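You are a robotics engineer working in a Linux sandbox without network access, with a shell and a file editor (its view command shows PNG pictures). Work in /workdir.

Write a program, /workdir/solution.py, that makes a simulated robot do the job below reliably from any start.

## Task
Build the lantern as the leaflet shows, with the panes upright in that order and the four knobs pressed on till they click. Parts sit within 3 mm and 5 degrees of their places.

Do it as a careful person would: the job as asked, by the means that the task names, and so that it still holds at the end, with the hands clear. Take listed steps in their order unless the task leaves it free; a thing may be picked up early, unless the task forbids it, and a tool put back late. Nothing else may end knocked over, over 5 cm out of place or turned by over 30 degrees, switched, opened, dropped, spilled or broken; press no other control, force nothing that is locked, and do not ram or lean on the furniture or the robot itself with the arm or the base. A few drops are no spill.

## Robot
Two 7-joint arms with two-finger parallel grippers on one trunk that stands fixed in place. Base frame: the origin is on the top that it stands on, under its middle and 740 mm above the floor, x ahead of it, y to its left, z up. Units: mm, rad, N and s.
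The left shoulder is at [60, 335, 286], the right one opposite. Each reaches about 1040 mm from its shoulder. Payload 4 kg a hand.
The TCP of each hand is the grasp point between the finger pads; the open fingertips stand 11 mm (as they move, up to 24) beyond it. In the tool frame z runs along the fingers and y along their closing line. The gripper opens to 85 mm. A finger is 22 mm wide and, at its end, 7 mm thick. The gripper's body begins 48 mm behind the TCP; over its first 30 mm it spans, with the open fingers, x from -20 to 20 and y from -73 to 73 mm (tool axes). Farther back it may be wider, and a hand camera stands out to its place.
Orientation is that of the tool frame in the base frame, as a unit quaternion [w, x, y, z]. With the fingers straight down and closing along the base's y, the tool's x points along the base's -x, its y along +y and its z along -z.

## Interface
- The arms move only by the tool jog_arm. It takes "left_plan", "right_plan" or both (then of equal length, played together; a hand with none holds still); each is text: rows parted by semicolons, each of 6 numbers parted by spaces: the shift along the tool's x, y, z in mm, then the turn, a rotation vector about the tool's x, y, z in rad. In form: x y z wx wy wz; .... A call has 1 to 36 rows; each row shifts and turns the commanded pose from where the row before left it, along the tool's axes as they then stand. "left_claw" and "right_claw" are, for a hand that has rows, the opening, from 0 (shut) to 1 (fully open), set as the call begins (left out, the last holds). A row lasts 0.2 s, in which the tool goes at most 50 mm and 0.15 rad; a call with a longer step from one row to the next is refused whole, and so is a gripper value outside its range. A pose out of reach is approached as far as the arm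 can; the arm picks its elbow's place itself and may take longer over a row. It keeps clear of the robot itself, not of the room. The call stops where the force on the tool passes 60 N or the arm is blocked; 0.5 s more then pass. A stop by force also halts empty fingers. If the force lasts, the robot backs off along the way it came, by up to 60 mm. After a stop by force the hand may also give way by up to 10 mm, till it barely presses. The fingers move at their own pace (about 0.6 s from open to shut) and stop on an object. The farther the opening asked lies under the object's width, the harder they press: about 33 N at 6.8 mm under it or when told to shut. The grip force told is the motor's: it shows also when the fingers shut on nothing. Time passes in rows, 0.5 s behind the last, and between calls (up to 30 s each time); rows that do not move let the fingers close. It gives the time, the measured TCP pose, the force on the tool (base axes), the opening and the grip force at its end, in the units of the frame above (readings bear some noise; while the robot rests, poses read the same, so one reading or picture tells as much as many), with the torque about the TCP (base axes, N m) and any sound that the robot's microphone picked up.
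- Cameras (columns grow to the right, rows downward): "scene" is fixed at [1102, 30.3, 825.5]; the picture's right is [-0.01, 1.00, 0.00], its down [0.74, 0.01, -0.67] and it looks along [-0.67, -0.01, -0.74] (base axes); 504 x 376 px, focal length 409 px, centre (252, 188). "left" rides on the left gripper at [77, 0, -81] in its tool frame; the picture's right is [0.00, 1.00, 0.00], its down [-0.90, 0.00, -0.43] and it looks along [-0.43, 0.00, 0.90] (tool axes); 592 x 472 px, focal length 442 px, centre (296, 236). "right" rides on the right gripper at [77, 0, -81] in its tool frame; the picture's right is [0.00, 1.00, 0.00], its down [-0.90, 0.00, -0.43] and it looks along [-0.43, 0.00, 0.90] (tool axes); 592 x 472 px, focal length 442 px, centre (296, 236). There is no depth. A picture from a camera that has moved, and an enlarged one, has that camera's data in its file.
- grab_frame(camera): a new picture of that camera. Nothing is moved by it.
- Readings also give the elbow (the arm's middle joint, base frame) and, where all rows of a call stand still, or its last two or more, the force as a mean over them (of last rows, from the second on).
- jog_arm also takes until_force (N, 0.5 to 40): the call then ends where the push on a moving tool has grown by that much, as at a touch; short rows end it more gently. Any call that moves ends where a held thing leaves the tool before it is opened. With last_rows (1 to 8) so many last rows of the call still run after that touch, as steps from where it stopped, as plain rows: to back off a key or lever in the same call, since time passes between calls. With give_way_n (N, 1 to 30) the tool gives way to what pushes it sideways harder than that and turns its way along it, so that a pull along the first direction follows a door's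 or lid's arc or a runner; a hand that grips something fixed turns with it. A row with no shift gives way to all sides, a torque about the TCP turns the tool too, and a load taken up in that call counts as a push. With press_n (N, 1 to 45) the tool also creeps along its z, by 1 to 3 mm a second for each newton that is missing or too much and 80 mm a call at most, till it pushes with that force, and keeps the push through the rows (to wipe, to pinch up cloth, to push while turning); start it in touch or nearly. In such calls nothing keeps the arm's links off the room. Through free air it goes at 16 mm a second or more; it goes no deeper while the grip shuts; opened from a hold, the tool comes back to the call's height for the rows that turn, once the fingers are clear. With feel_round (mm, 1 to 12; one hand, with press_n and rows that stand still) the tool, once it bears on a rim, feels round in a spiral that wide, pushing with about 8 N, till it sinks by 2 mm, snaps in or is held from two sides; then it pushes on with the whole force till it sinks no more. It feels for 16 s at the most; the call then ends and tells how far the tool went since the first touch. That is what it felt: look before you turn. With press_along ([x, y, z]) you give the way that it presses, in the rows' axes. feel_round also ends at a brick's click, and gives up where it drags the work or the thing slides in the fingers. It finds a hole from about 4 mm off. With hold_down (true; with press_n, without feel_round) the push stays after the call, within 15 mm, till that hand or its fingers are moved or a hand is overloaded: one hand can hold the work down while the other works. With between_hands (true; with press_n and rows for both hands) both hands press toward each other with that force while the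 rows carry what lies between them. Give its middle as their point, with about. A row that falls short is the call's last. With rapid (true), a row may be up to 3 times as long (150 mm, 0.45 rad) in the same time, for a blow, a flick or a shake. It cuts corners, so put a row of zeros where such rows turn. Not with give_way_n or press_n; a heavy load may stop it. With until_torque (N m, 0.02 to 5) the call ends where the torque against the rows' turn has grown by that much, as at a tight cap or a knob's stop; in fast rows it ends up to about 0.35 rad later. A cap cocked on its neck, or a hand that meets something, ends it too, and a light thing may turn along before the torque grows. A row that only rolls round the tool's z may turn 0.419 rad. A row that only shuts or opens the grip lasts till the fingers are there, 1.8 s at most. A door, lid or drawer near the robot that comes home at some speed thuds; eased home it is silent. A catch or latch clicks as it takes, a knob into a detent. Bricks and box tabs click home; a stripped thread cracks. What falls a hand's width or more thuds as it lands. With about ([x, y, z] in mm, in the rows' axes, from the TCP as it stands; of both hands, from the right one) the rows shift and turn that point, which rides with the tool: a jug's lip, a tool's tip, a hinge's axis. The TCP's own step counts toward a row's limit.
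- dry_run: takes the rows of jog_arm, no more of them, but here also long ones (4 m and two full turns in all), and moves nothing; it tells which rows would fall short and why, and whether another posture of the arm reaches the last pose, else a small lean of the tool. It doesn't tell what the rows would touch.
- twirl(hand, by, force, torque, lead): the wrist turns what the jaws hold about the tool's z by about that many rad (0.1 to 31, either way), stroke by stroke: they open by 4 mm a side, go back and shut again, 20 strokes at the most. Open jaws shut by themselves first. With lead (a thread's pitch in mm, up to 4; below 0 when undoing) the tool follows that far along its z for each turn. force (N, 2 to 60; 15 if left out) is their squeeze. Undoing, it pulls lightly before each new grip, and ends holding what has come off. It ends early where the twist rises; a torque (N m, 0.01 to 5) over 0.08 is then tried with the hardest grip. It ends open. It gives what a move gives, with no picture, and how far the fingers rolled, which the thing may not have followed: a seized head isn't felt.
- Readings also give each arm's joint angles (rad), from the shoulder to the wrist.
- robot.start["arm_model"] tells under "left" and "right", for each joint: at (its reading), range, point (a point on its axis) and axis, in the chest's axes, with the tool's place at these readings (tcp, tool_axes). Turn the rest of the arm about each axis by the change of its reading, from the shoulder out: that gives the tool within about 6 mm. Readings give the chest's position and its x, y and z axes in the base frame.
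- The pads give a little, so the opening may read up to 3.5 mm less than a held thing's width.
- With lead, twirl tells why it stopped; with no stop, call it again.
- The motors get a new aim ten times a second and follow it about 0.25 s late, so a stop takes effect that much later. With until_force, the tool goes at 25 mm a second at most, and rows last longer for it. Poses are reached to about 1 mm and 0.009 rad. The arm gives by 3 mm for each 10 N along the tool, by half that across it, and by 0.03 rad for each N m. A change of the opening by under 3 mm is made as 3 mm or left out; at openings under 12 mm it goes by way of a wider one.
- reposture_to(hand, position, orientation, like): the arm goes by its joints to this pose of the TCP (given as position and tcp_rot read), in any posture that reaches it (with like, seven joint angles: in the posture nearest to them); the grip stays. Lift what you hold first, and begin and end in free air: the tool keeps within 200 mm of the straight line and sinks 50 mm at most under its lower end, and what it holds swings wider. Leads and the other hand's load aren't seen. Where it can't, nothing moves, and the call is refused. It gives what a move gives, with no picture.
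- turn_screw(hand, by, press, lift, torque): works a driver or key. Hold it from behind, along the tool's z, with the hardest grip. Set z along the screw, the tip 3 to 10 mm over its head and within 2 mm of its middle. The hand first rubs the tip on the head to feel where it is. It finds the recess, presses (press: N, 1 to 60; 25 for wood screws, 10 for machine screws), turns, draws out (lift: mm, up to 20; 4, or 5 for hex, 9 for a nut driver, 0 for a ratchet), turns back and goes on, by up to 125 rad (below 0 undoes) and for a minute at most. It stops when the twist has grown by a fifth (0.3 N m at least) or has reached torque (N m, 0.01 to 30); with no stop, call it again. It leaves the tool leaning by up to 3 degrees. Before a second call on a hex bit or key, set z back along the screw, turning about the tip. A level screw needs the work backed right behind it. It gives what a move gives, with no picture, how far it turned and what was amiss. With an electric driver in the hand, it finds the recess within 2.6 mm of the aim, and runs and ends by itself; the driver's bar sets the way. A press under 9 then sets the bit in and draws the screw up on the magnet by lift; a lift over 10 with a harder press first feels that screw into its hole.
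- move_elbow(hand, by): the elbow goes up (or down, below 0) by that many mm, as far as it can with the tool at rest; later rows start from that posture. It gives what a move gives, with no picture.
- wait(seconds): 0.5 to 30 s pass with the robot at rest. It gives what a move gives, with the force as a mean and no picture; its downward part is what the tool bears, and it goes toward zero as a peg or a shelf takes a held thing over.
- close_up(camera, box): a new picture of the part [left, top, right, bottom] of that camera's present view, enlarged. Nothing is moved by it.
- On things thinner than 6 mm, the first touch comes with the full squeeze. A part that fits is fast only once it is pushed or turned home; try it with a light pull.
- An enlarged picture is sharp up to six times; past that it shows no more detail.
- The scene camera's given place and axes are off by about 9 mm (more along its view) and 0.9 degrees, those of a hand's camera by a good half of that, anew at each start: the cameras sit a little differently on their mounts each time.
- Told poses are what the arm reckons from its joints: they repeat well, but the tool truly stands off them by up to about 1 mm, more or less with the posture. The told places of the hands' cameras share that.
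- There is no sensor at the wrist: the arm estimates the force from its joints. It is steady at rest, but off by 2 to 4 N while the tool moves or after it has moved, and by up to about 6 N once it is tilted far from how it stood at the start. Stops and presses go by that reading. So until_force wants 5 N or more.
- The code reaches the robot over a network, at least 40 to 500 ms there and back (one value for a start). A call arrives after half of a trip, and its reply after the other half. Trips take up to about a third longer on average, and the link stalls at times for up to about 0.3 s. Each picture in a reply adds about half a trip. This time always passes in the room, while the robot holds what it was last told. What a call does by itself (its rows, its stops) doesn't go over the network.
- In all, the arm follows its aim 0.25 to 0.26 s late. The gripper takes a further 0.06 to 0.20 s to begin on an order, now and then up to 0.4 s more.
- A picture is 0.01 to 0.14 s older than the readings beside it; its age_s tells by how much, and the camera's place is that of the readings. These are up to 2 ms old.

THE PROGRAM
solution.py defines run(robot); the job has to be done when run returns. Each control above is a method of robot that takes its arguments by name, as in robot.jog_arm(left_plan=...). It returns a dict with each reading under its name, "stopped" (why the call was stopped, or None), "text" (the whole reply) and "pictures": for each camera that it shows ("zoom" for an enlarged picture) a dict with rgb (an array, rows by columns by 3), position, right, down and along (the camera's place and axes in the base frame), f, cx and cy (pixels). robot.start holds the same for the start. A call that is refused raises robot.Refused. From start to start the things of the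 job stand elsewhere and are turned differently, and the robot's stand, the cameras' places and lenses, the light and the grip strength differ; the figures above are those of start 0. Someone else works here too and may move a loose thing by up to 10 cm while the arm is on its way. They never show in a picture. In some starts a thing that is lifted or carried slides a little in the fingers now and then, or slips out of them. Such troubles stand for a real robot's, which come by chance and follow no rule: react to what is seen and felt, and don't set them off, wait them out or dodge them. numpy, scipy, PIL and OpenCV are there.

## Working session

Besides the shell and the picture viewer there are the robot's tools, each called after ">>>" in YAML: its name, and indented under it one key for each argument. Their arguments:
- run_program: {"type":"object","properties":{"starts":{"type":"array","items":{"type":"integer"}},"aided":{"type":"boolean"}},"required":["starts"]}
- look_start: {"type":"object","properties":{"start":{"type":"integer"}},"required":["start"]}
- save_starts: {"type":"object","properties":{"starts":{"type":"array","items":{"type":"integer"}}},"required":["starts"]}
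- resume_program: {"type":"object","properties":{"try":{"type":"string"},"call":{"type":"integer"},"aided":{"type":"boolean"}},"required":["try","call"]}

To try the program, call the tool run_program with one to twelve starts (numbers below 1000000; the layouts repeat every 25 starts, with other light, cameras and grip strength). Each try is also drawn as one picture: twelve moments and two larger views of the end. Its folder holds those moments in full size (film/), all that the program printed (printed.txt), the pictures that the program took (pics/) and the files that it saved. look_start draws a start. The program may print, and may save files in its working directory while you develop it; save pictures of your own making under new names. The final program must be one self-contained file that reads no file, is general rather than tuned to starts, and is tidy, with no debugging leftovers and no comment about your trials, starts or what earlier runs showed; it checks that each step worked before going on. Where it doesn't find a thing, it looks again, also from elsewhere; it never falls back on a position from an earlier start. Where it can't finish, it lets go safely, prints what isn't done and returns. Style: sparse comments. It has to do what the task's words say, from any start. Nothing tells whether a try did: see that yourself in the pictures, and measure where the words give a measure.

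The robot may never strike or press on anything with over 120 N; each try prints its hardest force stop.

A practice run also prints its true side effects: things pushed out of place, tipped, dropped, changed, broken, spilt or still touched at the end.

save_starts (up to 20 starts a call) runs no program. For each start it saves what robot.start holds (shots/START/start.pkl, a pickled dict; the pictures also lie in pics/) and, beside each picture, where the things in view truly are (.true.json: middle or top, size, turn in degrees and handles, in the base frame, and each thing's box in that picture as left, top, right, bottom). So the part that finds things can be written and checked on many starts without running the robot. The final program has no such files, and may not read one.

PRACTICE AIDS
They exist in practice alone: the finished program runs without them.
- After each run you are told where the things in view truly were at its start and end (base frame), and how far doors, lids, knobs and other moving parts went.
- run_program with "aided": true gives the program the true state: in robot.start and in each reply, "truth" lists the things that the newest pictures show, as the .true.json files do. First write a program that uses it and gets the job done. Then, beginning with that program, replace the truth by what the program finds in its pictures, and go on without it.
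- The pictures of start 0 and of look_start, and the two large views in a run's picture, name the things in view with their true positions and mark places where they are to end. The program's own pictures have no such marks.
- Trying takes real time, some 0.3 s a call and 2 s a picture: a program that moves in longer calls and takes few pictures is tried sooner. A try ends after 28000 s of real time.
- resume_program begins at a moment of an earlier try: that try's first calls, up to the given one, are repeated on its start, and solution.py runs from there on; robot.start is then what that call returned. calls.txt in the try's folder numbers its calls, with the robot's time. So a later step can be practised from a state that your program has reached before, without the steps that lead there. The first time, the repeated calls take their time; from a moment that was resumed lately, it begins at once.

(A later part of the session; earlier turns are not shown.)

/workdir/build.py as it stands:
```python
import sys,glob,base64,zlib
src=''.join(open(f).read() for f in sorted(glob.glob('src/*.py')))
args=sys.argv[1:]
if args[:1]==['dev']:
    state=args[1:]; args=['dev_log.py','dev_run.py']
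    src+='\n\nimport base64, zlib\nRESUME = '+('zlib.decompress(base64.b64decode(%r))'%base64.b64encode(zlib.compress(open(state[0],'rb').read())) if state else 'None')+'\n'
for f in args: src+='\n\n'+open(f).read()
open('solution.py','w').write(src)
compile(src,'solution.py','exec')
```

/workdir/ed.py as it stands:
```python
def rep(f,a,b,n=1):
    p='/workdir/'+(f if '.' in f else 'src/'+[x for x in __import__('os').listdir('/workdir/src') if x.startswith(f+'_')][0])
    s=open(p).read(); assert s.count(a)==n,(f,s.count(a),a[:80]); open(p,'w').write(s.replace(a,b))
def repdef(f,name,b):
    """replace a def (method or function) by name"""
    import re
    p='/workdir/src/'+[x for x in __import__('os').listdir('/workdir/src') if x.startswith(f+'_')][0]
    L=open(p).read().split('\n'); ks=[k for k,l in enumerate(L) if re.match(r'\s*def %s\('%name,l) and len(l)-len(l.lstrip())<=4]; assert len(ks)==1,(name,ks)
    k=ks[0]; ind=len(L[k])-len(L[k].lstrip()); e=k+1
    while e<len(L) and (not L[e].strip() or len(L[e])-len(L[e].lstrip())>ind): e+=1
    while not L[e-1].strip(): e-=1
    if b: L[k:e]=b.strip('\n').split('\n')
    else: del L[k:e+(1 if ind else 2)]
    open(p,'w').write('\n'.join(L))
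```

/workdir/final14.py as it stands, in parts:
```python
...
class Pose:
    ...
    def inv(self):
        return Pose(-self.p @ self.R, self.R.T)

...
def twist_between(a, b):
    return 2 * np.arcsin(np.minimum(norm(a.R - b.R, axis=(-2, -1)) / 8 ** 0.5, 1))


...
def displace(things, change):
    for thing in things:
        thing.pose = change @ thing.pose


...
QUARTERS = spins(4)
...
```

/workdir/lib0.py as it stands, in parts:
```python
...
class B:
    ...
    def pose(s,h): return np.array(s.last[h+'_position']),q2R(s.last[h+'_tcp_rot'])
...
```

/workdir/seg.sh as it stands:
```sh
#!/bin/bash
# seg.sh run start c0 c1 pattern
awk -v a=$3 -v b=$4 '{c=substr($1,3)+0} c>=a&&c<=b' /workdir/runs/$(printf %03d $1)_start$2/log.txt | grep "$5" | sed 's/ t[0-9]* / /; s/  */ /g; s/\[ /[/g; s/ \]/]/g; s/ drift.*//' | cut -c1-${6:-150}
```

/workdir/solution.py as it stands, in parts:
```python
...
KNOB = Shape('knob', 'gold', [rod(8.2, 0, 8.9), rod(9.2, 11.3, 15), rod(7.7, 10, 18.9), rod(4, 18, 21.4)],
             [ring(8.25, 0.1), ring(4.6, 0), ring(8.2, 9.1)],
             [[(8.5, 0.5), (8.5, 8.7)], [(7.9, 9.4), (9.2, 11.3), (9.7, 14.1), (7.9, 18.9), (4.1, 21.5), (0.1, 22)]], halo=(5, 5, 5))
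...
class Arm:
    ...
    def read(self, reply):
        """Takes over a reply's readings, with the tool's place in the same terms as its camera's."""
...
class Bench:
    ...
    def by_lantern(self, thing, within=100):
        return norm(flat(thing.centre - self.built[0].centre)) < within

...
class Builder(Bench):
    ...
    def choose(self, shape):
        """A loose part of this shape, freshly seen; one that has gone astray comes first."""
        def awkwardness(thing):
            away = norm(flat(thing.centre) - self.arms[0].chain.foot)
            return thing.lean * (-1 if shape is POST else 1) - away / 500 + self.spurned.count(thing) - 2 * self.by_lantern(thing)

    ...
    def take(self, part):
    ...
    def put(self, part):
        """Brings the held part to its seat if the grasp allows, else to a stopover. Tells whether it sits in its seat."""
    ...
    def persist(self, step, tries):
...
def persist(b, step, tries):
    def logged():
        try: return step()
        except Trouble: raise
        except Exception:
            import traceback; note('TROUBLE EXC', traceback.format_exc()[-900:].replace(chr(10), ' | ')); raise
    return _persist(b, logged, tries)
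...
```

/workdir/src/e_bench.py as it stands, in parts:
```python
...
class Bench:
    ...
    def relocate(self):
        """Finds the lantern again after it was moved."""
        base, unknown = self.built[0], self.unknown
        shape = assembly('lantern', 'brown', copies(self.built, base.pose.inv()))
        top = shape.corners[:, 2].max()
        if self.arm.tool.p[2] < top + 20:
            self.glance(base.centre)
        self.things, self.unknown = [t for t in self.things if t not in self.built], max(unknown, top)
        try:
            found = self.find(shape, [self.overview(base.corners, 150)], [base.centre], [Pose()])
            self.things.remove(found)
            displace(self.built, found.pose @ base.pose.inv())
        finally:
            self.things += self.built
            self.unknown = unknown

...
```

```bash
cd /workdir && ./seg.sh 45 260 47 60 . 220 | grep -v likeliest | head -20; ./seg.sh 45 250 47 66 . 220 | grep -v likeliest | head; python3 - <<'EOF'
s=open('dev_pocket.txt').read()
s=s.replace("""    try:
        part = b.choose(KNOB); b.take(part); b.put(part)
    except Trouble: pass
""","""    def lay():
        part = b.arm.load
        if not part: part = b.choose(KNOB); b.take(part)
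        b.put(part)
    try: b.persist(lay, 4)
    except Trouble: pass
""")
open('dev_pocket.txt','w').write(s)
EOF
python3 build.py dev && cat dev_pocket.txt >> solution.py && python3 -c "compile(open('solution.py').read(),'s','exec')"
```

```text
[c47 v12] inspect True post rack c[300.7 -209.6 66.3] yaw-0.0 lean0.0/0
[c47 v12] sightings ['tealight c[359. -344.7 24.1] yaw-74.0 lean0.0/0']
[c47 v12] sightings ['knob c[267. -347.8 19.7] yaw179.4 lean0.0/0', 'knob c[241.9 -217.6 30.7] yaw-58.8 lean0.0/0', 'knob c[196.9 -307.9 27.3] yaw-69.0 lean140.0/-159', 'knob c[189.4 -64. 26.7] yaw-160.5 lean0.0/0']
[c47 v12] STATE 1
[c47 v12] POCKET 120.54285190123484 73.93452833667861 [(array([488.15, -74.31, 0.]), array([-26.41, 93.43, 0.]))]
[c56 v15] real True knob c[188. -64.1 11.5] yaw-0.0 lean1.7/-120 0.84 [221, 221]
[c56 v15] inspect True knob c[188. -64.1 11.5] yaw0.0 lean0.0/-120
[c56 v15] plan knob right tilt 45 True [-14.14 0. 27.14] 33.4 [527.86 1.17 27.92 -0.04 0.78 0.06] cost 8 [] cpu 42
[c56 v15] no way to [563.17 1.17 63.27 -0.04 0.78 0.05]
[c56 v15] TROUBLE the right arm found no free way
[c56 v15] POCKET DONE
[c47 v12] inspect True post rack c[255.4 -185.3 65.9] yaw45.0 lean0.0/0
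[c47 v12] sightings ['tealight c[317. -200.7 32.6] yaw112.5 lean45.0/23']
[c47 v12] sightings ['knob c[321.1 -310. 11.3] yaw-28.8 lean140.0/-119', 'knob c[236.3 -191.6 27.3] yaw-53.7 lean140.0/-144', 'knob c[281.6 -352.8 10.7] yaw59.1 lean0.0/0', 'knob c[325.5 -305.6 30.7] yaw25.4 lean0.0/0']
[c47 v12] STATE 1
[c47 v12] POCKET 133.57929295552591 77.37814932212811 [(array([315.38, 65.79, 0.]), array([-43.85, 105.48, 0.]))]
[c56 v15] real True knob c[324.6 -305.9 24.6] yaw-113.8 lean111.0/-45 0.54 [322, 324]
[c56 v15] inspect True knob c[324.6 -305.9 24.6] yaw-113.8 lean111.0/-45
[c56 v15] plan knob right tilt 98 True [-19.83 0. 10.39] 33.4 [348.54 -0.01 43.09 0.08 0.25 2.4] cost 5 [] cpu 61
[c64 v16] TROUBLE the fingers did not close well on the knob
[c64 v16] POCKET DONE
```

>>> run_program:
  starts: [250,251,253,254,258,260,263,271]
  aided: false

```text
start 250: the program ran to its end; ended at 1121 s after 653 calls; force stops 0; side effects: none; picture: runs/046_start250/film.png
truly, at the start (base frame, mm): lantern base middle [420.0, 23.0, 10.0], turned 78.0 degrees; battery tealight middle [311.0, -202.0, 34.0], turned 131.0 degrees; lantern post middle [146.0, -186.0, 69.0], turned 45.0 degrees; lantern post middle [183.0, -149.0, 69.0], turned 45.0 degrees; lantern post middle [220.0, -112.0, 69.0], turned 45.0 degrees; lantern post middle [257.0, -76.0, 69.0], turned 45.0 degrees; blossom pane middle [537.0, 165.0, 59.0], turned 37.0 degrees; sun pane middle [607.0, 73.0, 59.0], turned 37.0 degrees; leaf pane middle [502.0, 211.0, 59.0], turned 37.0 degrees; snowflake pane middle [572.0, 119.0, 59.0], turned 37.0 degrees; lantern frame middle [729.0, 216.0, 14.0], turned 124.0 degrees; lantern knob middle [321.0, -307.0, 11.0], turned -20.0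 degrees; lantern knob middle [237.0, -189.0, 27.0], turned -164.0 degrees; lantern knob middle [280.0, -349.0, 9.0], turned 47.0 degrees; lantern leaflet middle [248.0, 177.0, 133.0], turned 45.0 degrees; lantern post board middle [255.0, -184.0, 8.0], turned 45.0 degrees
truly, at the end (base frame, mm): lantern base middle [420.0, 23.0, 10.0], turned 78.0 degrees; lantern post middle [388.0, 73.0, 73.0], turned -102.0 degrees; lantern post middle [471.0, 55.0, 73.0], turned 168.0 degrees; lantern post middle [371.0, -9.0, 73.0], turned -12.0 degrees; lantern post middle [452.0, -27.0, 73.0], turned 77.0 degrees; blossom pane middle [379.0, 32.0, 70.0], turned 78.0 degrees; sun pane middle [411.0, -18.0, 70.0], turned -12.0 degrees; leaf pane middle [461.0, 14.0, 70.0], turned 78.0 degrees; snowflake pane middle [430.0, 64.0, 70.0], turned -13.0 degrees; lantern frame middle [421.0, 23.0, 125.0], turned 78.0 degrees; lantern knob middle [452.0, -27.0, 141.0], turned 59.0 degrees; lantern knob middle [388.0, 73.0, 141.0], turned -156.0 degrees; lantern knob middle [471.0, 55.0, 141.0], turned 156.0 degrees; lantern knob middle [371.0, -9.0, 141.0], turned 133.0 degrees
The lantern is built.

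start 251: the program ran to its end; ended at 1336 s after 674 calls; force stops 0; side effects: none; picture: runs/046_start251/film.png
truly, at the start (base frame, mm): lantern base middle [458.0, -179.0, 10.0], turned 12.0 degrees; battery tealight middle [313.0, -233.0, 34.0], turned 106.0 degrees; lantern post middle [172.0, -135.0, 69.0], turned 0.0 degrees; lantern post middle [224.0, -135.0, 69.0], turned 0.0 degrees; lantern post middle [276.0, -135.0, 69.0], turned 0.0 degrees; lantern post middle [328.0, -135.0, 69.0], turned 0.0 degrees; blossom pane middle [701.0, -181.0, 59.0], turned -5.0 degrees; sun pane middle [691.0, -297.0, 59.0], turned -5.0 degrees; leaf pane middle [707.0, -124.0, 59.0], turned -5.0 degrees; snowflake pane middle [696.0, -239.0, 59.0], turned -5.0 degrees; lantern frame middle [851.0, -214.0, 14.0], turned 81.0 degrees; lantern knob middle [213.0, -354.0, 11.0], turned -135.0 degrees; lantern knob middle [141.0, -252.0, 27.0], turned -143.0 degrees; lantern knob middle [259.0, -266.0, 27.0], turned -160.0 degrees; lantern leaflet middle [467.0, 53.0, 133.0], turned -3.0 degrees; lantern post board middle [250.0, -210.0, 8.0], turned 0.0 degrees
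truly, at the end (base frame, mm): lantern base middle [458.0, -179.0, 10.0], turned 12.0 degrees; battery tealight middle [458.0, -180.0, 33.0], turned 108.0 degrees; lantern post middle [491.0, -130.0, 73.0], turned -168.0 degrees; lantern post middle [408.0, -147.0, 73.0], turned -78.0 degrees; lantern post middle [508.0, -212.0, 73.0], turned 102.0 degrees; lantern post middle [426.0, -229.0, 73.0], turned 12.0 degrees; blossom pane middle [467.0, -221.0, 70.0], turned 12.0 degrees; sun pane middle [499.0, -171.0, 70.0], turned 102.0 degrees; leaf pane middle [449.0, -138.0, 70.0], turned 12.0 degrees; snowflake pane middle [417.0, -188.0, 70.0], turned 102.0 degrees; lantern frame middle [458.0, -179.0, 125.0], turned 102.0 degrees; lantern knob middle [491.0, -130.0, 141.0], turned 74.0 degrees; lantern knob middle [426.0, -229.0, 141.0], turned -63.0 degrees; lantern knob middle [408.0, -147.0, 141.0], turned -152.0 degrees; lantern knob middle [508.0, -212.0, 141.0], turned -168.0 degrees
The lantern is built.

start 253: the program ran to its end; ended at 1006 s after 636 calls; force stops 0; side effects: none; picture: runs/046_start253/film.png
truly, at the start (base frame, mm): lantern base middle [391.0, 67.0, 10.0], turned 25.0 degrees; battery tealight middle [313.0, -43.0, 34.0], turned -25.0 degrees; lantern post middle [146.0, -115.0, 69.0], turned 45.0 degrees; lantern post middle [183.0, -78.0, 69.0], turned 45.0 degrees; lantern post middle [220.0, -42.0, 69.0], turned 45.0 degrees; lantern post middle [257.0, -5.0, 69.0], turned 45.0 degrees; blossom pane middle [562.0, 213.0, 59.0], turned 54.0 degrees; sun pane middle [656.0, 144.0, 59.0], turned 54.0 degrees; leaf pane middle [516.0, 247.0, 59.0], turned 54.0 degrees; snowflake pane middle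 [609.0, 179.0, 59.0], turned 54.0 degrees; lantern frame middle [741.0, 244.0, 14.0], turned 35.0 degrees; lantern knob middle [221.0, -210.0, 27.0], turned -47.0 degrees; lantern knob middle [253.0, -102.0, 27.0], turned 28.0 degrees; lantern knob middle [105.0, -215.0, 9.0], turned -60.0 degrees; lantern knob middle [346.0, -190.0, 27.0], turned -56.0 degrees; lantern leaflet middle [299.0, 303.0, 133.0], turned 48.0 degrees
truly, at the end (base frame, mm): lantern base middle [392.0, 67.0, 10.0], turned 25.0 degrees; lantern post middle [412.0, 123.0, 73.0], turned -155.0 degrees; lantern post middle [336.0, 88.0, 73.0], turned -65.0 degrees; lantern post middle [448.0, 47.0, 73.0], turned 115.0 degrees; lantern post middle [371.0, 11.0, 73.0], turned 24.0 degrees; blossom pane middle [410.0, 29.0, 70.0], turned 25.0 degrees; sun pane middle [430.0, 85.0, 70.0], turned 115.0 degrees; leaf pane middle [374.0, 105.0, 70.0], turned 25.0 degrees; snowflake pane middle [354.0, 50.0, 70.0], turned 115.0 degrees; lantern frame middle [392.0, 67.0, 125.0], turned -65.0 degrees; lantern knob middle [448.0, 47.0, 141.0], turned -44.0 degrees; lantern knob middle [336.0, 88.0, 141.0], turned -86.0 degrees; lantern knob middle [371.0, 11.0, 141.0], turned 140.0 degrees; lantern knob middle [412.0, 123.0, 141.0], turned -31.0 degrees; lantern leaflet middle [299.0, 303.0, 133.0], turned 48.0 degrees
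The lantern is built.

start 254: the program ran to its end; ended at 1187 s after 685 calls; force stops 0; side effects: none; picture: runs/046_start254/film.png
truly, at the start (base frame, mm): lantern base middle [460.0, -156.0, 10.0], turned -7.0 degrees; battery tealight middle [328.0, -223.0, 34.0], turned -142.0 degrees; lantern post middle [172.0, -135.0, 69.0], turned 0.0 degrees; lantern post middle [224.0, -135.0, 69.0], turned 0.0 degrees; lantern post middle [276.0, -135.0, 69.0], turned 0.0 degrees; lantern post middle [328.0, -135.0, 69.0], turned 0.0 degrees; blossom pane middle [689.0, -186.0, 59.0], turned 10.0 degrees; sun pane middle [708.0, -301.0, 59.0], turned 10.0 degrees; leaf pane middle [680.0, -129.0, 59.0], turned 10.0 degrees; snowflake pane middle [699.0, -244.0, 59.0], turned 10.0 degrees; lantern frame middle [905.0, -196.0, 12.0], turned -32.0 degrees; lantern knob middle [173.0, -174.0, 27.0], turned 123.0 degrees; lantern knob middle [226.0, -182.0, 27.0], turned -38.0 degrees; lantern knob middle [265.0, -342.0, 11.0], turned 48.0 degrees; lantern knob middle [224.0, -308.0, 27.0], turned 20.0 degrees; lantern leaflet middle [500.0, 50.0, 133.0], turned 0.0 degrees
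truly, at the end (base frame, mm): lantern base middle [546.0, -162.0, 10.0], turned -1.0 degrees; lantern post middle [589.0, -120.0, 73.0], turned 179.0 degrees; lantern post middle [505.0, -119.0, 73.0], turned -91.0 degrees; lantern post middle [588.0, -205.0, 73.0], turned 89.0 degrees; lantern post middle [504.0, -203.0, 73.0], turned -1.0 degrees; blossom pane middle [547.0, -119.0, 70.0], turned -1.0 degrees; sun pane middle [504.0, -161.0, 70.0], turned 89.0 degrees; leaf pane middle [546.0, -204.0, 70.0], turned -1.0 degrees; snowflake pane middle [588.0, -162.0, 70.0], turned 89.0 degrees; lantern frame middle [547.0, -162.0, 125.0], turned 89.0 degrees; lantern knob middle [588.0, -205.0, 141.0], turned 83.0 degrees; lantern knob middle [589.0, -120.0, 141.0], turned 41.0 degrees; lantern knob middle [504.0, -203.0, 141.0], turned 146.0 degrees; lantern knob middle [505.0, -119.0, 141.0], turned 49.0 degrees
The lantern is built.

start 258: the program ran to its end; ended at 1445 s after 706 calls; force stops 0; side effects: none; picture: runs/046_start258/film.png
truly, at the start (base frame, mm): lantern base middle [411.0, 3.0, 10.0], turned 43.0 degrees; battery tealight middle [328.0, -154.0, 34.0], turned -16.0 degrees; lantern post middle [146.0, -186.0, 69.0], turned 45.0 degrees; lantern post middle [183.0, -149.0, 69.0], turned 45.0 degrees; lantern post middle [220.0, -112.0, 69.0], turned 45.0 degrees; lantern post middle [257.0, -76.0, 69.0], turned 45.0 degrees; blossom pane middle [543.0, 138.0, 59.0], turned 41.0 degrees; sun pane middle [618.0, 50.0, 59.0], turned 41.0 degrees; leaf pane middle [505.0, 182.0, 59.0], turned 41.0 degrees; snowflake pane middle [581.0, 94.0, 59.0], turned 41.0 degrees; lantern frame middle [660.0, 234.0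, 14.0], turned 140.0 degrees; lantern knob middle [356.0, -267.0, 11.0], turned 169.0 degrees; lantern knob middle [281.0, -207.0, 27.0], turned 26.0 degrees; lantern knob middle [323.0, -230.0, 27.0], turned -135.0 degrees; lantern knob middle [100.0, -143.0, 9.0], turned -120.0 degrees; lantern leaflet middle [296.0, 210.0, 133.0], turned 45.0 degrees
truly, at the end (base frame, mm): lantern base middle [411.0, 3.0, 10.0], turned 43.0 degrees; lantern post middle [413.0, 62.0, 73.0], turned -136.0 degrees; lantern post middle [352.0, 4.0, 73.0], turned -46.0 degrees; lantern post middle [471.0, 1.0, 73.0], turned 134.0 degrees; lantern post middle [410.0, -57.0, 73.0], turned 43.0 degrees; blossom pane middle [382.0, 33.0, 70.0], turned 44.0 degrees; sun pane middle [381.0, -26.0, 70.0], turned 134.0 degrees; leaf pane middle [440.0, -27.0, 70.0], turned 43.0 degrees; snowflake pane middle [442.0, 31.0, 70.0], turned -46.0 degrees; lantern frame middle [411.0, 3.0, 125.0], turned 134.0 degrees; lantern knob middle [410.0, -57.0, 141.0], turned -177.0 degrees; lantern knob middle [351.0, 4.0, 141.0], turned -165.0 degrees; lantern knob middle [413.0, 62.0, 141.0], turned -108.0 degrees; lantern knob middle [471.0, 1.0, 141.0], turned -130.0 degrees
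The lantern is built.

start 260: the program ran to its end; ended at 1179 s after 646 calls; force stops 0; side effects: none; picture: runs/046_start260/film.png
truly, at the start (base frame, mm): lantern base middle [514.0, -168.0, 10.0], turned 24.0 degrees; battery tealight middle [358.0, -348.0, 24.0], turned -175.0 degrees; lantern post middle [222.0, -135.0, 69.0], turned 0.0 degrees; lantern post middle [274.0, -135.0, 69.0], turned 0.0 degrees; lantern post middle [326.0, -135.0, 69.0], turned 0.0 degrees; lantern post middle [378.0, -135.0, 69.0], turned 0.0 degrees; blossom pane middle [724.0, -183.0, 59.0], turned 8.0 degrees; sun pane middle [739.0, -298.0, 59.0], turned 8.0 degrees; leaf pane middle [716.0, -125.0, 59.0], turned 8.0 degrees; snowflake pane middle [731.0, -240.0, 59.0], turned 8.0 degrees; lantern frame middle [902.0, -171.0, 14.0], turned -9.0 degrees; lantern knob middle [197.0, -306.0, 27.0], turned 36.0 degrees; lantern knob middle [266.0, -349.0, 11.0], turned 6.0 degrees; lantern knob middle [241.0, -218.0, 27.0], turned 110.0 degrees; lantern leaflet middle [550.0, 50.0, 133.0], turned 0.0 degrees; lantern post board middle [300.0, -210.0, 8.0], turned 0.0 degrees
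truly, at the end (base frame, mm): lantern base middle [514.0, -167.0, 10.0], turned 24.0 degrees; lantern post middle [535.0, -112.0, 73.0], turned -156.0 degrees; lantern post middle [569.0, -189.0, 73.0], turned 114.0 degrees; lantern post middle [458.0, -146.0, 73.0], turned -66.0 degrees; lantern post middle [492.0, -223.0, 73.0], turned 24.0 degrees; blossom pane middle [497.0, -129.0, 70.0], turned 24.0 degrees; sun pane middle [475.0, -184.0, 70.0], turned -66.0 degrees; leaf pane middle [530.0, -206.0, 70.0], turned 24.0 degrees; snowflake pane middle [552.0, -150.0, 70.0], turned -66.0 degrees; lantern frame middle [514.0, -167.0, 125.0], turned 24.0 degrees; lantern knob middle [569.0, -189.0, 141.0], turned 100.0 degrees; lantern knob middle [458.0, -146.0, 141.0], turned -32.0 degrees; lantern knob middle [535.0, -112.0, 141.0], turned -164.0 degrees; lantern knob middle [492.0, -223.0, 141.0], turned 89.0 degrees
The lantern is built.

start 263: the program ran to its end; ended at 1228 s after 686 calls; force stops 0; side effects: none; picture: runs/046_start263/film.png
truly, at the start (base frame, mm): lantern base middle [391.0, 61.0, 10.0], turned 17.0 degrees; battery tealight middle [293.0, -106.0, 34.0], turned 26.0 degrees; lantern post middle [146.0, -115.0, 69.0], turned 45.0 degrees; lantern post middle [183.0, -79.0, 69.0], turned 45.0 degrees; lantern post middle [220.0, -42.0, 69.0], turned 45.0 degrees; lantern post middle [257.0, -5.0, 69.0], turned 45.0 degrees; blossom pane middle [556.0, 203.0, 59.0], turned 34.0 degrees; sun pane middle [621.0, 107.0, 59.0], turned 34.0 degrees; leaf pane middle [524.0, 251.0, 59.0], turned 34.0 degrees; snowflake pane middle [589.0, 155.0, 59.0], turned 34.0 degrees; lantern frame middle [713.0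, 312.0, 14.0], turned 6.0 degrees; lantern knob middle [288.0, -233.0, 27.0], turned 27.0 degrees; lantern knob middle [179.0, -272.0, 9.0], turned 159.0 degrees; lantern knob middle [372.0, -201.0, 11.0], turned -175.0 degrees; lantern knob middle [339.0, -221.0, 11.0], turned -43.0 degrees; lantern leaflet middle [224.0, 211.0, 133.0], turned 47.0 degrees
truly, at the end (base frame, mm): lantern base middle [391.0, 61.0, 10.0], turned 17.0 degrees; lantern post middle [419.0, 114.0, 73.0], turned -163.0 degrees; lantern post middle [338.0, 89.0, 73.0], turned -73.0 degrees; lantern post middle [443.0, 33.0, 73.0], turned 107.0 degrees; lantern post middle [363.0, 9.0, 73.0], turned 17.0 degrees; blossom pane middle [403.0, 21.0, 70.0], turned 17.0 degrees; sun pane middle [431.0, 73.0, 70.0], turned -73.0 degrees; leaf pane middle [378.0, 101.0, 70.0], turned 17.0 degrees; snowflake pane middle [350.0, 49.0, 70.0], turned 107.0 degrees; lantern frame middle [391.0, 61.0, 125.0], turned -73.0 degrees; lantern knob middle [443.0, 33.0, 141.0], turned 53.0 degrees; lantern knob middle [419.0, 114.0, 141.0], turned 46.0 degrees; lantern knob middle [338.0, 89.0, 141.0], turned 100.0 degrees; lantern knob middle [363.0, 9.0, 141.0], turned 44.0 degrees
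The lantern is built.

start 271: the program ran to its end; ended at 1275 s after 615 calls; force stops 0; side effects: none; picture: runs/046_start271/film.png
truly, at the start (base frame, mm): lantern base middle [407.0, 101.0, 10.0], turned 39.0 degrees; battery tealight middle [317.0, -101.0, 34.0], turned -109.0 degrees; lantern post middle [146.0, -115.0, 69.0], turned 45.0 degrees; lantern post middle [183.0, -79.0, 69.0], turned 45.0 degrees; lantern post middle [220.0, -42.0, 69.0], turned 45.0 degrees; lantern post middle [257.0, -5.0, 69.0], turned 45.0 degrees; blossom pane middle [542.0, 208.0, 59.0], turned 37.0 degrees; sun pane middle [612.0, 115.0, 59.0], turned 37.0 degrees; leaf pane middle [508.0, 254.0, 59.0], turned 37.0 degrees; snowflake pane middle [577.0, 161.0, 59.0], turned 37.0 degrees; lantern frame middle [754.0, 238.0, 14.0], turned 112.0 degrees; lantern knob middle [260.0, -127.0, 27.0], turned 26.0 degrees; lantern knob middle [278.0, -275.0, 11.0], turned 164.0 degrees; lantern knob middle [278.0, -183.0, 27.0], turned 3.0 degrees; lantern knob middle [325.0, -250.0, 11.0], turned -165.0 degrees; lantern leaflet middle [221.0, 215.0, 133.0], turned 40.0 degrees
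truly, at the end (base frame, mm): lantern base middle [365.0, 64.0, 10.0], turned 43.0 degrees; battery tealight middle [365.0, 64.0, 33.0], turned -95.0 degrees; lantern post middle [368.0, 123.0, 73.0], turned -137.0 degrees; lantern post middle [306.0, 66.0, 73.0], turned -47.0 degrees; lantern post middle [424.0, 61.0, 73.0], turned 133.0 degrees; lantern post middle [363.0, 4.0, 73.0], turned 42.0 degrees; blossom pane middle [393.0, 33.0, 70.0], turned 43.0 degrees; sun pane middle [396.0, 92.0, 70.0], turned 133.0 degrees; leaf pane middle [337.0, 94.0, 70.0], turned 43.0 degrees; snowflake pane middle [334.0, 35.0, 70.0], turned 133.0 degrees; lantern frame middle [365.0, 63.0, 125.0], turned 43.0 degrees; lantern knob middle [368.0, 123.0, 141.0], turned -51.0 degrees; lantern knob middle [363.0, 4.0, 141.0], turned -102.0 degrees; lantern knob middle [306.0, 66.0, 141.0], turned 35.0 degrees; lantern knob middle [424.0, 61.0, 141.0], turned -107.0 degrees
The lantern is built.
```

```bash
cd /workdir && cp -r src src_bak15; for s in 250 251 253 254 258 260 263 271; do echo "== $s"; grep -E "POCKET DONE|TROUBLE|MADE|RELOC|touch down|STATE 10" runs/046_start$s/log.txt | cut -c1-150; done
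```

```text
== 250
[c73 t147 v17] POCKET DONE
[c384 t642 v114] STATE 10
[c520 t891 v154] TROUBLE the knob does not sit in its place
== 251
[c73 t160 v17] POCKET DONE
[c353 t650 v102] STATE 10
[c416 t819 v121] touch down stopped in row 19 (left hand): the force on the tool changed by as much as was asked; the commanded pose now lies on the r
[c428 t840 v125] RELOCATED base c[ 459.4 -180.     9.8] yaw102.1 lean0.0/0
[c428 t840 v125] MADE ROOM base c[ 459.4 -180.     9.8] yaw102.1 lean0.0/0
[c428 t840 v125] TROUBLE the knob lies where no hand can take it
[c445 t919 v129] touch down stopped in row 18 (right hand): the force on the tool changed by as much as was asked; the commanded pose now lies on the 
[c457 t942 v133] RELOCATED base c[ 458.4 -180.2    9.8] yaw-77.8 lean0.0/0
[c457 t942 v133] MADE ROOM base c[ 458.4 -180.2    9.8] yaw-77.8 lean0.0/0
[c457 t942 v133] TROUBLE the knob lies where no hand can take it
[c486 t1012 v139] TROUBLE the knob does not sit in its place
[c512 t1063 v144] TROUBLE the knob does not sit in its place
== 253
[c74 t149 v17] POCKET DONE
[c377 t595 v112] STATE 10
[c502 t809 v147] TROUBLE the knob does not sit in its place
[c609 t967 v181] TROUBLE the knob has shifted in the fingers
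== 254
[c74 t150 v17] POCKET DONE
[c276 t488 v79] TROUBLE the blossom pane has shifted in the fingers
[c384 t677 v116] STATE 10
[c429 t764 v129] touch down None [ 382.3  -148.46   27.66] [ 0.42 -0.   -0.91] [ 382.63 -148.18   28.57]
[c442 t789 v133] RELOCATED base c[ 547.  -160.2    9.2] yaw179.3 lean0.0/0
[c442 t789 v133] MADE ROOM base c[ 547.  -160.2    9.2] yaw179.3 lean0.0/0
[c442 t789 v133] TROUBLE the knob lies where no hand can take it
[c457 t823 v138] TROUBLE the knob is no longer where it was seen
[c472 t850 v142] TROUBLE the fingers did not get round the knob
[c640 t1115 v196] TROUBLE the knob does not sit in its place
== 258
[c59 t146 v15] touch down stopped in row 17 (right hand): the force on the tool changed by as much as was asked; the commanded pose now lies on the ro
[c61 t152 v15] MADE ROOM base c[412.3   4.2   9.7] yaw133.3 lean0.0/0
[c61 t152 v15] TROUBLE the knob lies where no hand can take it
[c73 t177 v18] touch down stopped in row 18 (right hand): the force on the tool changed by as much as was asked; the commanded pose now lies on the ro
[c75 t182 v18] MADE ROOM base c[412.3   4.2   9.7] yaw133.3 lean0.0/0
[c75 t182 v18] TROUBLE the knob lies where no hand can take it
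[c88 t224 v21] touch down stopped in row 18 (right hand): the force on the tool changed by as much as was asked; the commanded pose now lies on the ro
[c90 t230 v21] MADE ROOM base c[412.3   4.2   9.7] yaw133.3 lean0.0/0
[c90 t230 v21] TROUBLE the knob lies where no hand can take it
[c111 t276 v27] touch down None [ 402.92 -269.26   45.92] [ 0.  0. -1.] [ 402.79 -269.6    37.36]
[c113 t282 v27] MADE ROOM base c[412.3   4.2   9.7] yaw133.3 lean0.0/0
[c113 t282 v27] TROUBLE the knob lies where no hand can take it
[c113 t282 v27] TROUBLE the knob lies where no hand can take it
[c113 t282 v27] POCKET DONE
[c401 t818 v116] STATE 10
[c462 t944 v134] TROUBLE the left arm found no free way
[c573 t1143 v172] TROUBLE the left arm found no free way
[c635 t1287 v189] TROUBLE the left arm found no free way
[c664 t1360 v194] TROUBLE the knob does not sit in its place
== 260
[c56 t119 v15] TROUBLE the right arm found no free way
[c84 t192 v20] POCKET DONE
[c380 t710 v111] STATE 10
[c550 t1000 v170] touch down stopped in row 18 (right hand): the force on the tool changed by as much as was asked; the commanded pose now lies on the
[c562 t1022 v174] RELOCATED base c[ 514.3 -168.2   10.6] yaw23.9 lean0.0/0
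[c562 t1022 v174] MADE ROOM base c[ 514.3 -168.2   10.6] yaw23.9 lean0.0/0
[c562 t1022 v174] TROUBLE the knob lies where no hand can take it
[c583 t1079 v179] TROUBLE the right arm found no free way
[c599 t1104 v180] TROUBLE the knob does not sit in its place
== 263
[c73 t159 v17] POCKET DONE
[c353 t617 v112] TROUBLE the sun pane does not go in
[c429 t749 v138] STATE 10
[c511 t916 v159] TROUBLE the knob does not sit in its place
== 271
[c73 t176 v17] POCKET DONE
[c359 t737 v104] STATE 10
[c431 t903 v125] touch down None [466.93 152.67  29.2 ] [-0.3  -0.3  -0.91] [467.8  153.14  28.54]
[c444 t931 v129] RELOCATED base c[365.7  63.8   9.9] yaw-47.1 lean0.0/0
[c444 t931 v129] MADE ROOM base c[365.7  63.8   9.9] yaw-47.1 lean0.0/0
[c444 t931 v129] TROUBLE the knob lies where no hand can take it
```

View /workdir/runs/046_start254/film.png

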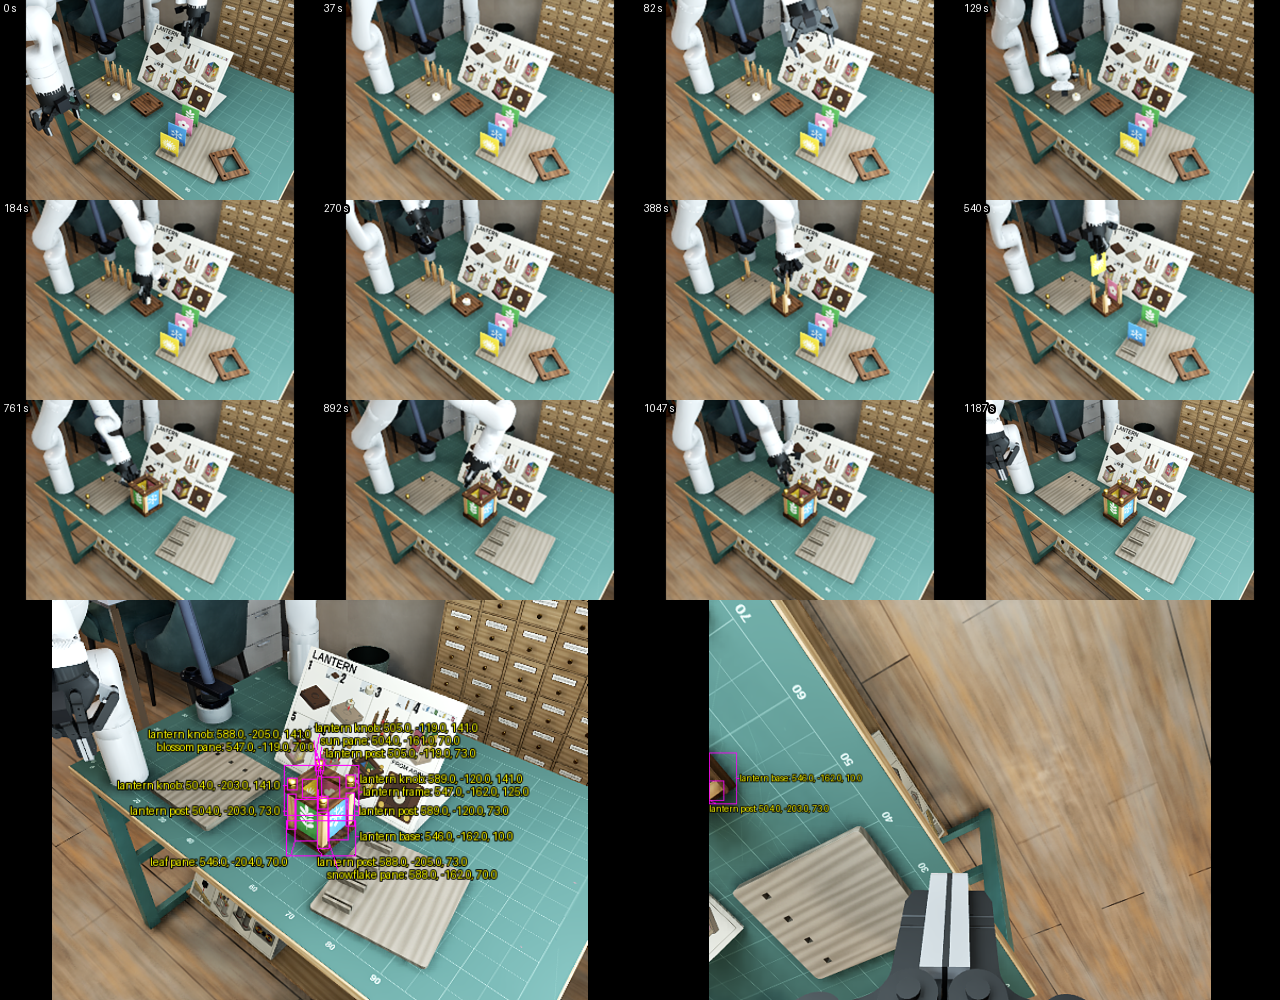

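```bash
cd /workdir && for s in 251 254 260 271; do echo "== $s"; grep -E "watch .* base|RELOC" runs/046_start$s/log.txt | grep -B1 RELOC | cut -c1-110; done; ./seg.sh 46 251 416 458 "likeliest|inspect|sightings" 200 | grep lantern | cut -c1-170; grep -n "def assembly" -A14 src/b_shapes.py; ./seg.sh 46 258 401 670 "plan|TROUBLE|no way|PUT|STRAI" 170
```

```text
== 251
[c381 t696 v111]   watch 2 base c[ 458. -180.   10.] yaw102.2 lean0.0/0 [0.57, 0.77]
[c428 t840 v125] RELOCATED base c[ 459.4 -180.     9.8] yaw102.1 lean0.0/0
[c457 t942 v133] RELOCATED base c[ 458.4 -180.2    9.8] yaw-77.8 lean0.0/0
== 254
[c414 t722 v125]   watch 2 base c[ 460.3 -156.5    9.1] yaw173.3 lean0.0/0 [0.54, 0.75]
[c442 t789 v133] RELOCATED base c[ 547.  -160.2    9.2] yaw179.3 lean0.0/0
== 260
[c535 t956 v166]   watch 2 base c[ 514.7 -167.7   11.2] yaw23.4 lean0.0/0 [0.62, 0.72]
[c562 t1022 v174] RELOCATED base c[ 514.3 -168.2   10.6] yaw23.9 lean0.0/0
== 271
[c412 t839 v121]   watch 2 base c[408.5 101.4  11. ] yaw39.8 lean0.0/0 [0.65, 0.8]
[c444 t931 v129] RELOCATED base c[365.7  63.8   9.9] yaw-47.1 lean0.0/0
49:def assembly(name, colour, things):
50-    keys = sorted({key for t in things for key in t.shape.cues})
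51-    cues = {key: rng.permutation(np.vstack([t.pose @ t.shape.cues[key] for t in things if key in t.shape.cues]))
52-            for key in keys}
53-    edges = [moved(t.shape.edges[::4 if k else 1], t.pose) for k, t in enumerate(things)]
54-    return Shape(name, colour, solids_of(things), edges, cues=cues)
55-
56-
57-def pane(name, colour):
58-    rim = CORNERS * (37.5, 1.5)
59-    return Shape(name, colour, [box((-37.5, -1.5, 0), (37.5, 1.5, 99))],
60-                 [loop(rim, z, 4) for z in (0, 99)] + [line((*c, 0), (*c, 99), 4) for c in rim]
61-                 + [line((x, -1.2, z), (x, 1.2, z), 0.4) for x in (-37.5, 37.5) for z in (0, 99)], halo=(12, 0, 12))
62-
63-
```

```bash
cd /workdir && python3 - <<'EOF'
from ed import *
rep('e',"""            displace(self.built, found.pose @ base.pose.inv())
""","""            pose = min((found.pose @ quarter for quarter in QUARTERS), key=lambda pose: twist_between(pose, base.pose))
            displace(self.built, pose @ base.pose.inv())
""")
EOF
cat seg.sh; awk -F'[c ]' '$2>=401' runs/046_start258/log.txt | grep -E "plan|TROUBLE|no way|PUT|STRAI" | cut -c1-170
```

```text
#!/bin/bash
# seg.sh run start c0 c1 pattern
awk -v a=$3 -v b=$4 '{c=substr($1,3)+0} c>=a&&c<=b' /workdir/runs/$(printf %03d $1)_start$2/log.txt | grep "$5" | sed 's/ t[0-9]* / /; s/  */ /g; s/\[ /[/g; s/ \]/]/g; s/ drift.*//' | cut -c1-${6:-150}
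[c401 t818 v116] PUT True snowflake pane c[443.1  32.4  69.6] yaw133.5 lean0.3/-74 [ 0.16 -0.01 -0.21] [-0.13 -0.24 -0.09]
[c427 t870 v124] plan frame left tilt 0 True [-0.  44.  27.2] 38 [586.77  -0.22  35.52   0.     0.    -0.47] cost 1 [] cpu 116
[c449 t909 v131] PUT True frame c[410.9   2.7 124.7] yaw133.2 lean0.1/-169 [ 0.32  0.34 -0.33] [-0.06  0.04 -0.28]
[c460 t931 v134] plan knob left tilt 45 True [-17.68   0.    23.61] 33.4 [365.47  -1.15  44.06  -0.04  -0.65  -0.1 ] cost 8 [11, 11, 11, 11, 11, 11, 11, 11, 11, 11, 11, 1
[c462 t944 v134]   no way to [335.38  -1.15  83.93  -0.05  -0.65  -0.11]
[c462 t944 v134] TROUBLE the left arm found no free way
[c488 t988 v142] plan knob right tilt 0 True [-0.  0. 28.] 33.4 [420.94   0.3   28.52   0.     0.     0.05] cost 0 [] cpu 138
[c513 t1032 v151] PUT True knob c[411.  -55.2 142.8] yaw-146.6 lean0.5/177 [-0.42 -0.43  1.88] [ 0.29  0.4  -0.21]
[c531 t1059 v158] plan knob right tilt 0 True [-0.  0. 28.] 33.4 [283.07   0.37  44.18   0.     0.    -0.08] cost 0 [] cpu 148
[c553 t1101 v165] PUT True knob c[413.9  63.  142.9] yaw-136.4 lean0.8/-153 [0.19 0.34 1.89] [0.22 0.74 0.14]
[c571 t1131 v172] plan knob left tilt 45 True [-17.68   0.    23.61] 33.4 [365.27  -1.15  44.48  -0.04  -0.65  -0.1 ] cost 8 [11, 11, 11, 11, 11, 11, 11, 11, 11, 11, 11, 
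[c573 t1143 v172]   no way to [335.13  -1.15  84.33  -0.05  -0.65  -0.11]
[c573 t1143 v172] TROUBLE the left arm found no free way
[c584 t1161 v175] plan knob left tilt 45 True [17.68  0.   23.61] 33.4 [343.1   -1.14  44.06  -0.07  -0.73   3.07] cost 11 [11, 11, 11, 11, 11, 11, 11, 11, 11, 11, 11, 11
[c610 t1221 v182] PUT True knob c[352.7   4.8 142.4] yaw93.5 lean0.8/-169 [-0.18 -0.28  1.74] [-0.79 -0.1   0.1 ]
[c630 t1263 v189] plan knob left tilt 120 True [-20.82   0.     9.06] 33.4 [640.27  -1.3   29.66  -0.27   0.59   0.32] cost 29 [11, 11, 11, 11, 11, 11, 11, 11, 11, 11, 11
[c632 t1279 v189]   no way to [667.76  -1.29  69.62  -0.26   0.59   0.3 ]
[c635 t1287 v189] STRAIGHTENED 0.6
[c635 t1287 v189]   no way to [667.76  -1.29  69.62  -0.26   0.59   0.3 ]
[c635 t1287 v189] TROUBLE the left arm found no free way
[c647 t1320 v192] plan knob right tilt 82 True [19.83  0.   15.61] 26.4 [256.53   1.14  29.29   0.12   0.2    1.07] cost 16 [11, 11, 11, 11, 11, 11, 11, 11, 11, 11, 11, 1
[c664 t1360 v194] PUT False knob c[ 480.1 -100.9   11. ] yaw151.5 lean84.8/-30 [ -43.23   88.04 -121.14] [ -2.29 -84.81  -2.34]
[c664 t1360 v194] TROUBLE the knob does not sit in its place
[c673 t1376 v197] plan knob right tilt 38 True [16.14  0.   25.82] 33.4 [639.71   0.19  27.1    0.5    0.62  -0.68] cost 5 [11, 11, 11, 11, 11, 11, 11, 11, 11, 11, 11, 11
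[c695 t1422 v204] PUT True knob c[472.8   2.5 142.8] yaw-116.9 lean0.3/-142 [-0.21  0.27  1.57] [ 0.13  0.27 -0.43]
```

```bash
cd /workdir && python3 build.py dev && cat dev_pocket.txt >> solution.py && python3 - <<'EOF'
s=open('solution.py').read()
assert s.count("- 2 * self.by_lantern(thing)")==1
s=s.replace("- 2 * self.by_lantern(thing)","+ 9 * self.by_lantern(thing, 130) * (shape is KNOB)")
open('solution.py','w').write(s); compile(s,'s','exec')
EOF
```

```text
(no output)
```

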